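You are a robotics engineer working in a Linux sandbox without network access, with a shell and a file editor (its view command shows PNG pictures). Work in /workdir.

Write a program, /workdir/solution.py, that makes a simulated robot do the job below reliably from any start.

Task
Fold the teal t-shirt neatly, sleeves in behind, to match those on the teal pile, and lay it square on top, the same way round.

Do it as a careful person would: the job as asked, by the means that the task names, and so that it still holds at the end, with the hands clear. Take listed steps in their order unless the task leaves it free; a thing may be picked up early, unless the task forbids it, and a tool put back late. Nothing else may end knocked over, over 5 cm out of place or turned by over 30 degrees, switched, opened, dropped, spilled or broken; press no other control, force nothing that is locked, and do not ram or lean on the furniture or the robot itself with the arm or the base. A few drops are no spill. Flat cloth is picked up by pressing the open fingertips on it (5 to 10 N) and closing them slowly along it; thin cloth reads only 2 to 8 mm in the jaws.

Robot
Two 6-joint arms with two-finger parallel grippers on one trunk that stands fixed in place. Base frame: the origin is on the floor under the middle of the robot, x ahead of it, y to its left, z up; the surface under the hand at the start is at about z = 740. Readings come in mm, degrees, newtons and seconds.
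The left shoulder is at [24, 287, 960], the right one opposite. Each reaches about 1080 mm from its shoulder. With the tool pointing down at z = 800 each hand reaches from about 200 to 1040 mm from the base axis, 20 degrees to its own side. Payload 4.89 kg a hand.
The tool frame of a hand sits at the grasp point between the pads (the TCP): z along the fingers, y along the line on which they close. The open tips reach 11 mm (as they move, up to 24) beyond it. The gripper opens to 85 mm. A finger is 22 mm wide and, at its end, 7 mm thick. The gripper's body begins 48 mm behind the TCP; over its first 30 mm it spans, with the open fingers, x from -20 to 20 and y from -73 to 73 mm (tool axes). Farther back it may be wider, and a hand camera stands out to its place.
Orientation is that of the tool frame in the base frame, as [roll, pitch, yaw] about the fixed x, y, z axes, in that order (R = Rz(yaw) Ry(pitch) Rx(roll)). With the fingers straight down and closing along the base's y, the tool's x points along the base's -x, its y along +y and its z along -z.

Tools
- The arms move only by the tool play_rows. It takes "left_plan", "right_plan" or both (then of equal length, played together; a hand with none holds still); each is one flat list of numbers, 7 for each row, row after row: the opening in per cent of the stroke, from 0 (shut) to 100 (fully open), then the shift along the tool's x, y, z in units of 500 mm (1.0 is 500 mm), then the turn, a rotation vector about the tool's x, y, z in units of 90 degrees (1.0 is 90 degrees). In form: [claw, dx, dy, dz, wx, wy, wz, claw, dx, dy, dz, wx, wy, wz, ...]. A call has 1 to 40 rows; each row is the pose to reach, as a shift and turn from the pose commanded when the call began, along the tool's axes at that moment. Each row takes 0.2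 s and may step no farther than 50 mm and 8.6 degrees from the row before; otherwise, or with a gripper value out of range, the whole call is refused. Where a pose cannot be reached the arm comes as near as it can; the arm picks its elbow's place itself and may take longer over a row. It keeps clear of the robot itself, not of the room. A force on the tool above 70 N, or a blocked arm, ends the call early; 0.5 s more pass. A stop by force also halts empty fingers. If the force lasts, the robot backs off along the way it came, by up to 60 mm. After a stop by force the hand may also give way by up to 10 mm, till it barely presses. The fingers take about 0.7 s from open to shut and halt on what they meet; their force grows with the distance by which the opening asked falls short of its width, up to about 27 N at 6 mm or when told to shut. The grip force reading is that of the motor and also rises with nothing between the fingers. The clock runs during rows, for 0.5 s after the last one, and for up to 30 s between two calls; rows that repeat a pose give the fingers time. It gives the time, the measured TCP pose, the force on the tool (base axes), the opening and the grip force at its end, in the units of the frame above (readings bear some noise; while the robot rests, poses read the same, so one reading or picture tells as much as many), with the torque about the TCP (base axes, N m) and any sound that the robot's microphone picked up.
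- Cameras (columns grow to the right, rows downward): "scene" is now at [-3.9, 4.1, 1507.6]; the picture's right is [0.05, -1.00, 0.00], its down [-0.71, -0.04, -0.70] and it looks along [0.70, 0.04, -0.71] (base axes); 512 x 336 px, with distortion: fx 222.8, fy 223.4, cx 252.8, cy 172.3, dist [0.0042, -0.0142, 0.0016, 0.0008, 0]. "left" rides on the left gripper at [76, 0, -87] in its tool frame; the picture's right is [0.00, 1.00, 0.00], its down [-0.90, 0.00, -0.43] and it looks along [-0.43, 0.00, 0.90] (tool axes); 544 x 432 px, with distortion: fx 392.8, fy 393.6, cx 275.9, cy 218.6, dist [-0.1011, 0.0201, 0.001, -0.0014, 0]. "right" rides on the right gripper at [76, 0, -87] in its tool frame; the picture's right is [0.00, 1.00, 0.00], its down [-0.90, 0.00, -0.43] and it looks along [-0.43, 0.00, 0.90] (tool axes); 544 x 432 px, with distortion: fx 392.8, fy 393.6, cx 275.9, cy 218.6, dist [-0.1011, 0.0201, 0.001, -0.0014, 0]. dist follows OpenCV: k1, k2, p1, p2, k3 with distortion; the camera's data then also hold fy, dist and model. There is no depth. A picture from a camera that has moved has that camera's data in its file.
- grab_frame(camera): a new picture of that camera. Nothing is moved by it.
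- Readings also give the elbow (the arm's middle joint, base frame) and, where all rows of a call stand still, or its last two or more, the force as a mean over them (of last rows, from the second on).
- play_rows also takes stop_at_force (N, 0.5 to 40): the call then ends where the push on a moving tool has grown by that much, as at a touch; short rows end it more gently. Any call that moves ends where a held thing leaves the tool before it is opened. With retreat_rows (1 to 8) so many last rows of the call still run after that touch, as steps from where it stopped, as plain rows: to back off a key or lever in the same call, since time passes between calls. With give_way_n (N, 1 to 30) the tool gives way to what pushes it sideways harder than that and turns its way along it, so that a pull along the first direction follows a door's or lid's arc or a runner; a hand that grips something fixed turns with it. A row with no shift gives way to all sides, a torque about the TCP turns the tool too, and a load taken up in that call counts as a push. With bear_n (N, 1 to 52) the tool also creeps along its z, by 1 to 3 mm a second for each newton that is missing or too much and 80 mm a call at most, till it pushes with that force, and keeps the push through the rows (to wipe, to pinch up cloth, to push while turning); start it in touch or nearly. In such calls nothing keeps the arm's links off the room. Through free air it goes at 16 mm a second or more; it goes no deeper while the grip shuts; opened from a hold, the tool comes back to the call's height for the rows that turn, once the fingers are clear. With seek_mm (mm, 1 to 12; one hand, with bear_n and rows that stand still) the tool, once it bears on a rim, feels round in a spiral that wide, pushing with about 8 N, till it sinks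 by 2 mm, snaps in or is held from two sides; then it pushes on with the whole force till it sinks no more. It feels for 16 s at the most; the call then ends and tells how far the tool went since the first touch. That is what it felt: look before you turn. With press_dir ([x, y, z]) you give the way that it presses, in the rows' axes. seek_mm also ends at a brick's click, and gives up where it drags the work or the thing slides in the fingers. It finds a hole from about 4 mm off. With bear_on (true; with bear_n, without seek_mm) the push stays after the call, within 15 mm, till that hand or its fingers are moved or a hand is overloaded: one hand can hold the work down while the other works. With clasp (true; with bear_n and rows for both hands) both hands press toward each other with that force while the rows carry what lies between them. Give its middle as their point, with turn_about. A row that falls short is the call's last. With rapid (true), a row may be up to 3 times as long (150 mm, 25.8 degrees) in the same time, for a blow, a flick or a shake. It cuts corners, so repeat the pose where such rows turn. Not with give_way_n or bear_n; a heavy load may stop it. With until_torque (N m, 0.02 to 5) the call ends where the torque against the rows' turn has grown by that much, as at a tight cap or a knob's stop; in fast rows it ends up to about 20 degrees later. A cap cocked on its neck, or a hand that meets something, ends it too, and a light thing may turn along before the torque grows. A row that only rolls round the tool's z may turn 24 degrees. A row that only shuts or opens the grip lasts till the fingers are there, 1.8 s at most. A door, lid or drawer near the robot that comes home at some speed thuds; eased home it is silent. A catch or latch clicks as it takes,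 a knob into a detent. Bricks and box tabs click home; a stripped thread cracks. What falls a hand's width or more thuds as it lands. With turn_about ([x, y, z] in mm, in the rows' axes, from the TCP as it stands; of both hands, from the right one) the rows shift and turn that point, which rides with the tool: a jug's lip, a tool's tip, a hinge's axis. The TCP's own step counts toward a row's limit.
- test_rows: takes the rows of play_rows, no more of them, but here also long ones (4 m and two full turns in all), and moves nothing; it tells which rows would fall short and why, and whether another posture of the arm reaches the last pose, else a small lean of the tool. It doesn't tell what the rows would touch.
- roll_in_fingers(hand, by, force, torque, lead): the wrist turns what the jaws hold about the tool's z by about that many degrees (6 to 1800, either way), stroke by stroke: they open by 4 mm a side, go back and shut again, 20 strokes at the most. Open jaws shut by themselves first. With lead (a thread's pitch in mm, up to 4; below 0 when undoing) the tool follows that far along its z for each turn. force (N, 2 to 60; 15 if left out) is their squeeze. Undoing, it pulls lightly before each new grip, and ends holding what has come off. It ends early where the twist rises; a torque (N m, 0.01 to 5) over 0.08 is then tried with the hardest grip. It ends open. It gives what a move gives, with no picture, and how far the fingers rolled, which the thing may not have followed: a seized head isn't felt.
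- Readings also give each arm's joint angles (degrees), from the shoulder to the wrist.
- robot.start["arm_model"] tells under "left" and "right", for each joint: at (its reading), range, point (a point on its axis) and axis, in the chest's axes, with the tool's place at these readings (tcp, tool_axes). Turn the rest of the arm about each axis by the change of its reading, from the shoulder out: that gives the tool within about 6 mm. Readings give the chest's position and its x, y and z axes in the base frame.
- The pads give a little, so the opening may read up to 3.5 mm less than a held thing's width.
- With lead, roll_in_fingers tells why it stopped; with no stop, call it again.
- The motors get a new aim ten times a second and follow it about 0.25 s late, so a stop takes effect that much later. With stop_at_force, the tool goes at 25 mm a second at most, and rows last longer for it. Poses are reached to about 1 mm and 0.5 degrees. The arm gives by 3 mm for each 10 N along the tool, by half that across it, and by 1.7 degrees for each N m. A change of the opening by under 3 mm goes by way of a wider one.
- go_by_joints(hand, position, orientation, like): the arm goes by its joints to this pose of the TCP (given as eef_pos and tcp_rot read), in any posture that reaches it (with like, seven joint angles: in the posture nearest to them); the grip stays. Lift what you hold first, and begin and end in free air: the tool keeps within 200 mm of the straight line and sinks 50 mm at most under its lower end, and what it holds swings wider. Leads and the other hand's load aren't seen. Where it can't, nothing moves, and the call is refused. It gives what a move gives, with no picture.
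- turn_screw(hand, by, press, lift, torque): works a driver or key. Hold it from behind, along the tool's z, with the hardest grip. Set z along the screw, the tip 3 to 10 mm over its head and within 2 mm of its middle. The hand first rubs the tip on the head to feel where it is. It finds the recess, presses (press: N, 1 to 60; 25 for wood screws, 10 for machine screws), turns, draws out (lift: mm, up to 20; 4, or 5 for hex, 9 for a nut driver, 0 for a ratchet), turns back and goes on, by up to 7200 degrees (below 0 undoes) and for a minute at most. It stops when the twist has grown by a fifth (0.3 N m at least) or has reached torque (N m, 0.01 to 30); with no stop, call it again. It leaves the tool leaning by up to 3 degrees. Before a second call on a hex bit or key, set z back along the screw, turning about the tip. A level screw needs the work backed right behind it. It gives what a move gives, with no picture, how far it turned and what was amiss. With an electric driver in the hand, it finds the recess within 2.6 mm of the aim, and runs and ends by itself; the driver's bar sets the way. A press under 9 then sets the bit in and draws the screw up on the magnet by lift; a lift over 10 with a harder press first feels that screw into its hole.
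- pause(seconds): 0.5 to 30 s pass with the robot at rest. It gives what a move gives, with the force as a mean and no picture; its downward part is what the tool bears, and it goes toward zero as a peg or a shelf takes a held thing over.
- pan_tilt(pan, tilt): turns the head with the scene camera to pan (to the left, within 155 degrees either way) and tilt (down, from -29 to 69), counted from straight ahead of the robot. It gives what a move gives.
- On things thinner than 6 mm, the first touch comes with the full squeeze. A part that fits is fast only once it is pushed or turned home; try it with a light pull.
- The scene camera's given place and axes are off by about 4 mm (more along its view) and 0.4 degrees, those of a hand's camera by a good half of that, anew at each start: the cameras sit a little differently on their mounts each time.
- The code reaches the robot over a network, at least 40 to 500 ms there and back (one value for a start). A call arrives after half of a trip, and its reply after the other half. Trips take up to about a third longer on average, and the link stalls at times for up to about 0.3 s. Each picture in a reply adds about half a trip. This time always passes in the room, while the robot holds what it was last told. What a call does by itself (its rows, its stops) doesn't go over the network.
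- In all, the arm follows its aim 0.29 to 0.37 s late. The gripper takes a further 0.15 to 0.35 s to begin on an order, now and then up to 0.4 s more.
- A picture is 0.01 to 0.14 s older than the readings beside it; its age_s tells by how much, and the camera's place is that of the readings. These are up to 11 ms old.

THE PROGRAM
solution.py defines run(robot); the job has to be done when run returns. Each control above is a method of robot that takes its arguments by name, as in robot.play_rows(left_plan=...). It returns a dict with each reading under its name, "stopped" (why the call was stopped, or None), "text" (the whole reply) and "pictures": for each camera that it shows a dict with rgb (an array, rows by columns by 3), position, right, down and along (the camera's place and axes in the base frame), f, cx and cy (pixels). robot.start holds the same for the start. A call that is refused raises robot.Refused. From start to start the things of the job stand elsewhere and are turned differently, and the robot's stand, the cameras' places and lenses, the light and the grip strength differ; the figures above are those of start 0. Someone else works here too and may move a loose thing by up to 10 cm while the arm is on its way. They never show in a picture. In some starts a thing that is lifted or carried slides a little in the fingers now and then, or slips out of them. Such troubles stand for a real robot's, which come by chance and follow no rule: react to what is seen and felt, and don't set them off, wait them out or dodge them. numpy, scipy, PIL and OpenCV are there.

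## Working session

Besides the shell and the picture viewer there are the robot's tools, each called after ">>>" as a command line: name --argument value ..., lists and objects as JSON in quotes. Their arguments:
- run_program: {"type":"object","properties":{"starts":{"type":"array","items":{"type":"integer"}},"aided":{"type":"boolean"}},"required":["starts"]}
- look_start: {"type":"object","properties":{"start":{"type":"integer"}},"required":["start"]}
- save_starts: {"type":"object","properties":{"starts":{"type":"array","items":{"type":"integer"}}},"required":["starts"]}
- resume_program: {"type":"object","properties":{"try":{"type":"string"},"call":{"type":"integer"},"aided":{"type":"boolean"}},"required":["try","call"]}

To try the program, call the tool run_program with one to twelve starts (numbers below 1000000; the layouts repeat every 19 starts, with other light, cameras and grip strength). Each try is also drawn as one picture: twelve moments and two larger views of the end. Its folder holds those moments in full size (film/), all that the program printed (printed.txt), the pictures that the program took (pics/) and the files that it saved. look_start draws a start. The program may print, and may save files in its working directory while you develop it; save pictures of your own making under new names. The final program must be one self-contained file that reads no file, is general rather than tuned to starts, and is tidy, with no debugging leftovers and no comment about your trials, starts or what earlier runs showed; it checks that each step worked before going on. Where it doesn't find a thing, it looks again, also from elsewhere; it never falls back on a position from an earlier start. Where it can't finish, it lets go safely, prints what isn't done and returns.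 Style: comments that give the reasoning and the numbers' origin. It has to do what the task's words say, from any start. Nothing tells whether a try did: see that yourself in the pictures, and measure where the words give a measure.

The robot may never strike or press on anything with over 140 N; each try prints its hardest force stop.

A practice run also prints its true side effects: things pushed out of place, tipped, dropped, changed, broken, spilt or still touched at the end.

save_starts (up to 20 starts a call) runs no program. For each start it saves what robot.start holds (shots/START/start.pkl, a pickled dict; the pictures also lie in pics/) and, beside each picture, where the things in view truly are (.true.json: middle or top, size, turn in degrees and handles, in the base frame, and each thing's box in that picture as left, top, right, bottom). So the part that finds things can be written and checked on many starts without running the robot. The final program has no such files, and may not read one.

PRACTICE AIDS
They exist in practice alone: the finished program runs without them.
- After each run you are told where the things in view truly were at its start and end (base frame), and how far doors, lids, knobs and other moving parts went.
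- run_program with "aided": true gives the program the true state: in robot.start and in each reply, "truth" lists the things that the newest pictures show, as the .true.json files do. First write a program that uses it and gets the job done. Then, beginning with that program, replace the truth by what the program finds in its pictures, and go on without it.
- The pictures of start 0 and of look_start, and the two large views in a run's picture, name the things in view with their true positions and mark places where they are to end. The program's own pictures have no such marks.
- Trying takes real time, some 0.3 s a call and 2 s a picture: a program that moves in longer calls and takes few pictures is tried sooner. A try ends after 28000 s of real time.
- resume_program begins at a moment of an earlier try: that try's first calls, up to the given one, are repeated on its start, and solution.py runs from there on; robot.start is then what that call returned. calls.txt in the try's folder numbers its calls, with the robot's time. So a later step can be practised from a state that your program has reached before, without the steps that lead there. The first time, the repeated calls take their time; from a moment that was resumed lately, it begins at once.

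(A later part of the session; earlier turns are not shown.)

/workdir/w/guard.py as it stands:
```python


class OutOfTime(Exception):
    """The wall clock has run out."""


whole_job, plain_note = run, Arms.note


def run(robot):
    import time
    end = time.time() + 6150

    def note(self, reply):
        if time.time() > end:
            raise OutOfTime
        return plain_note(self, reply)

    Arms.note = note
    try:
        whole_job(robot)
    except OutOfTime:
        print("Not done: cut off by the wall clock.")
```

View /workdir/w/b.png

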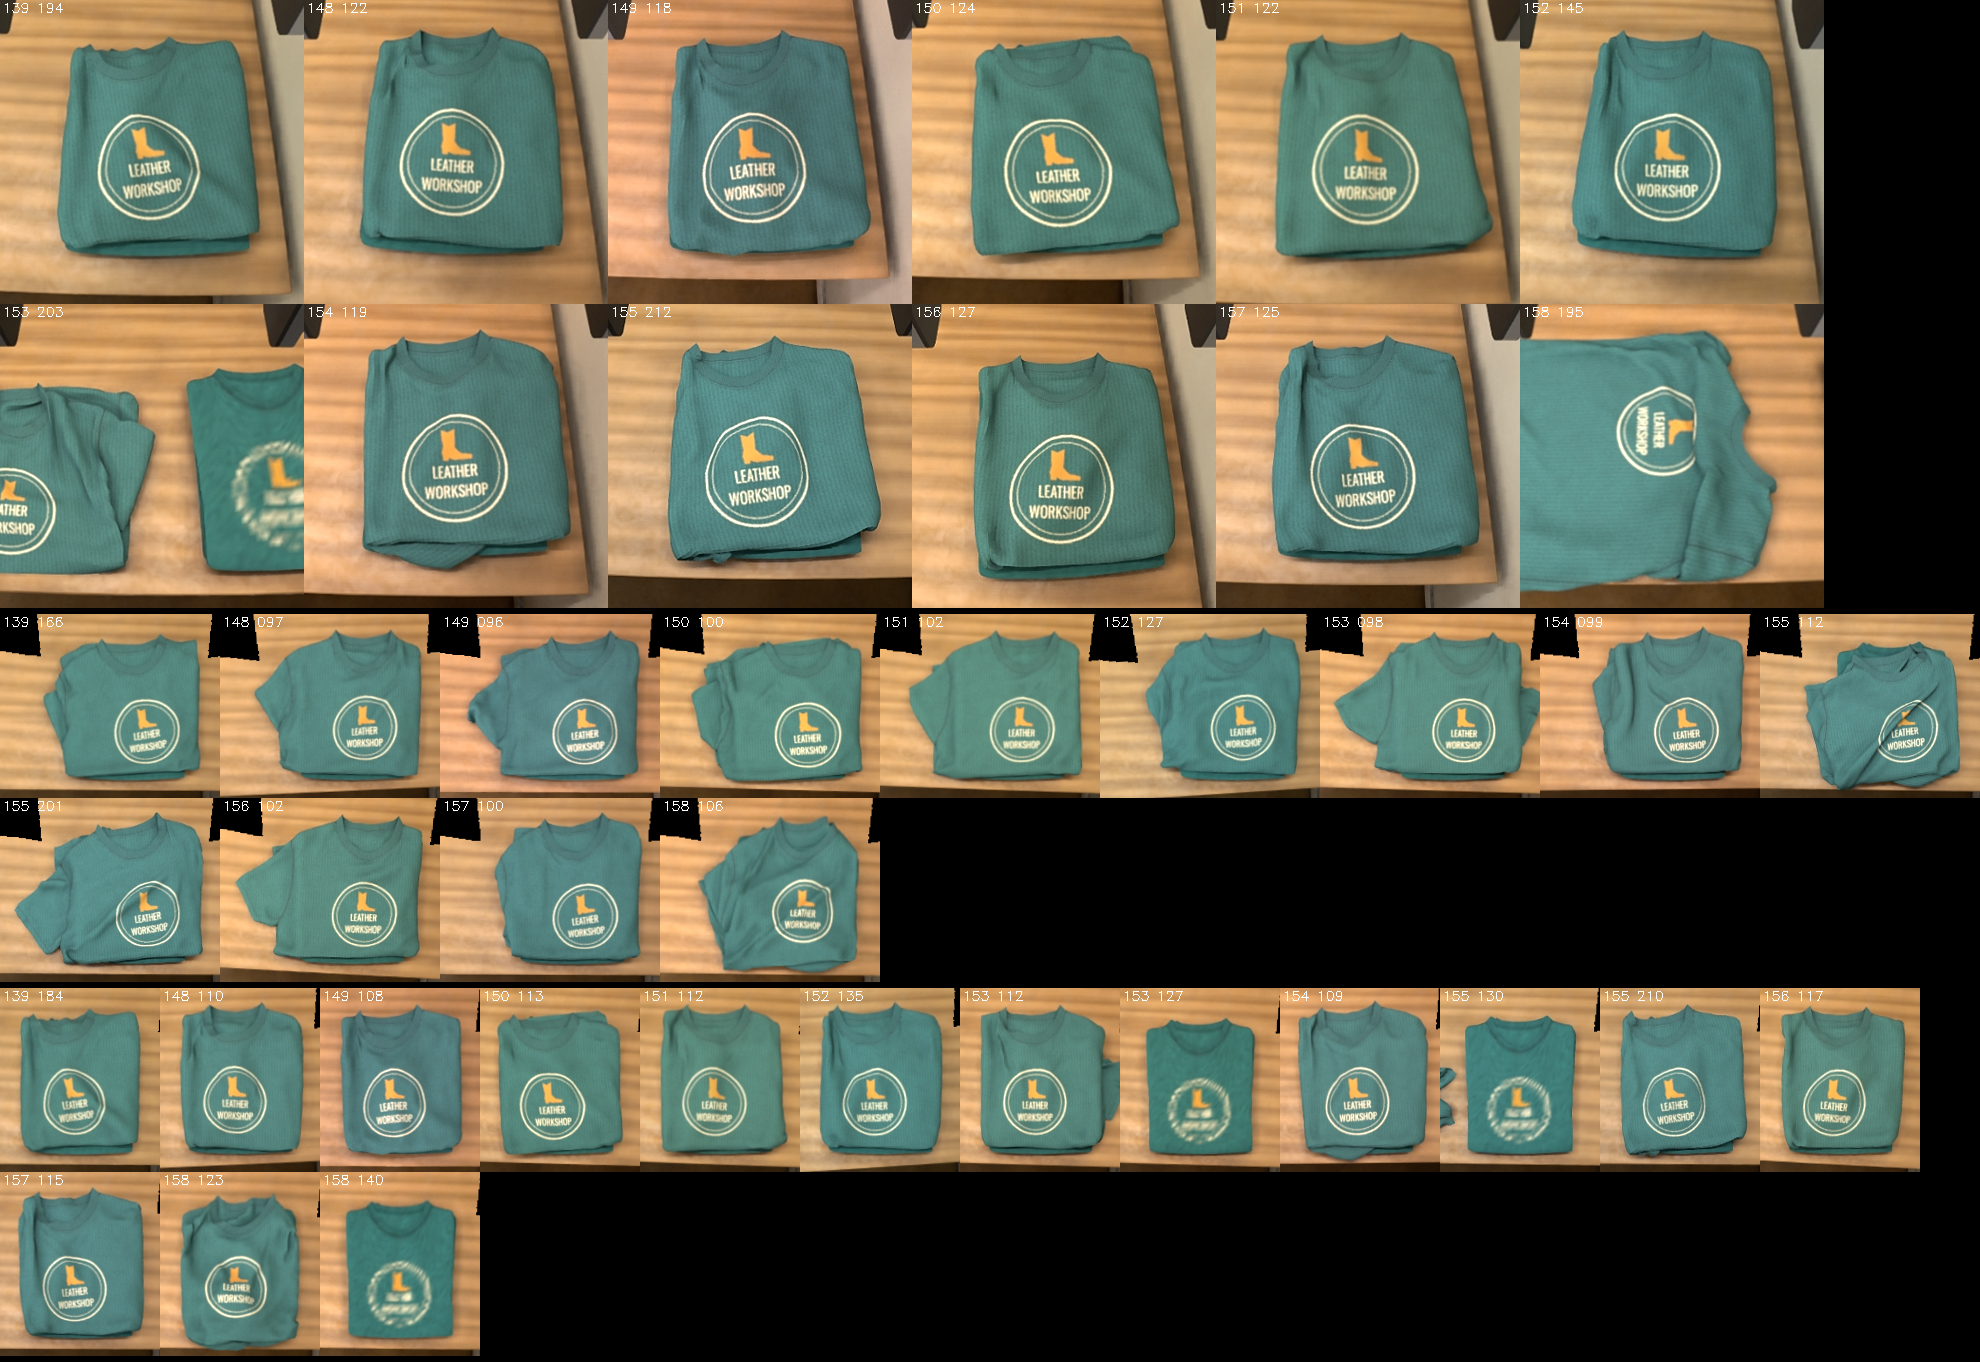

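```bash
cd /workdir; diff runs/022_start148/solution.py solution.py | grep -c '^>' ; diff runs/022_start148/solution.py solution.py | grep -c '^<'; wc -l < w/guard.py; grep -c "OutOfTime\|LOG\|open(" solution.py; python3 -c "import solution; print(callable(solution.run))"; python3 - <<'E'
import glob
for d in sorted(glob.glob('/workdir/runs/022_start*')):
    n=[f.split('/')[-1][:-4] for f in sorted(glob.glob(d+'/pics/*.png'))]
    print(d[-3:], 'laid across at', [a[:3] for p,a,b in zip(n[2:],n[3:],n[4:]) if a.endswith('right') and b.endswith('scene') and not p.endswith('left')])
E
```

```text
0
23
23
0
True
139 laid across at ['050', '121']
148 laid across at ['049']
149 laid across at ['047']
150 laid across at ['048']
151 laid across at ['052']
152 laid across at ['050', '076']
153 laid across at ['049']
154 laid across at ['049']
155 laid across at ['051']
156 laid across at ['051']
157 laid across at ['051']
158 laid across at ['049', '184']
```

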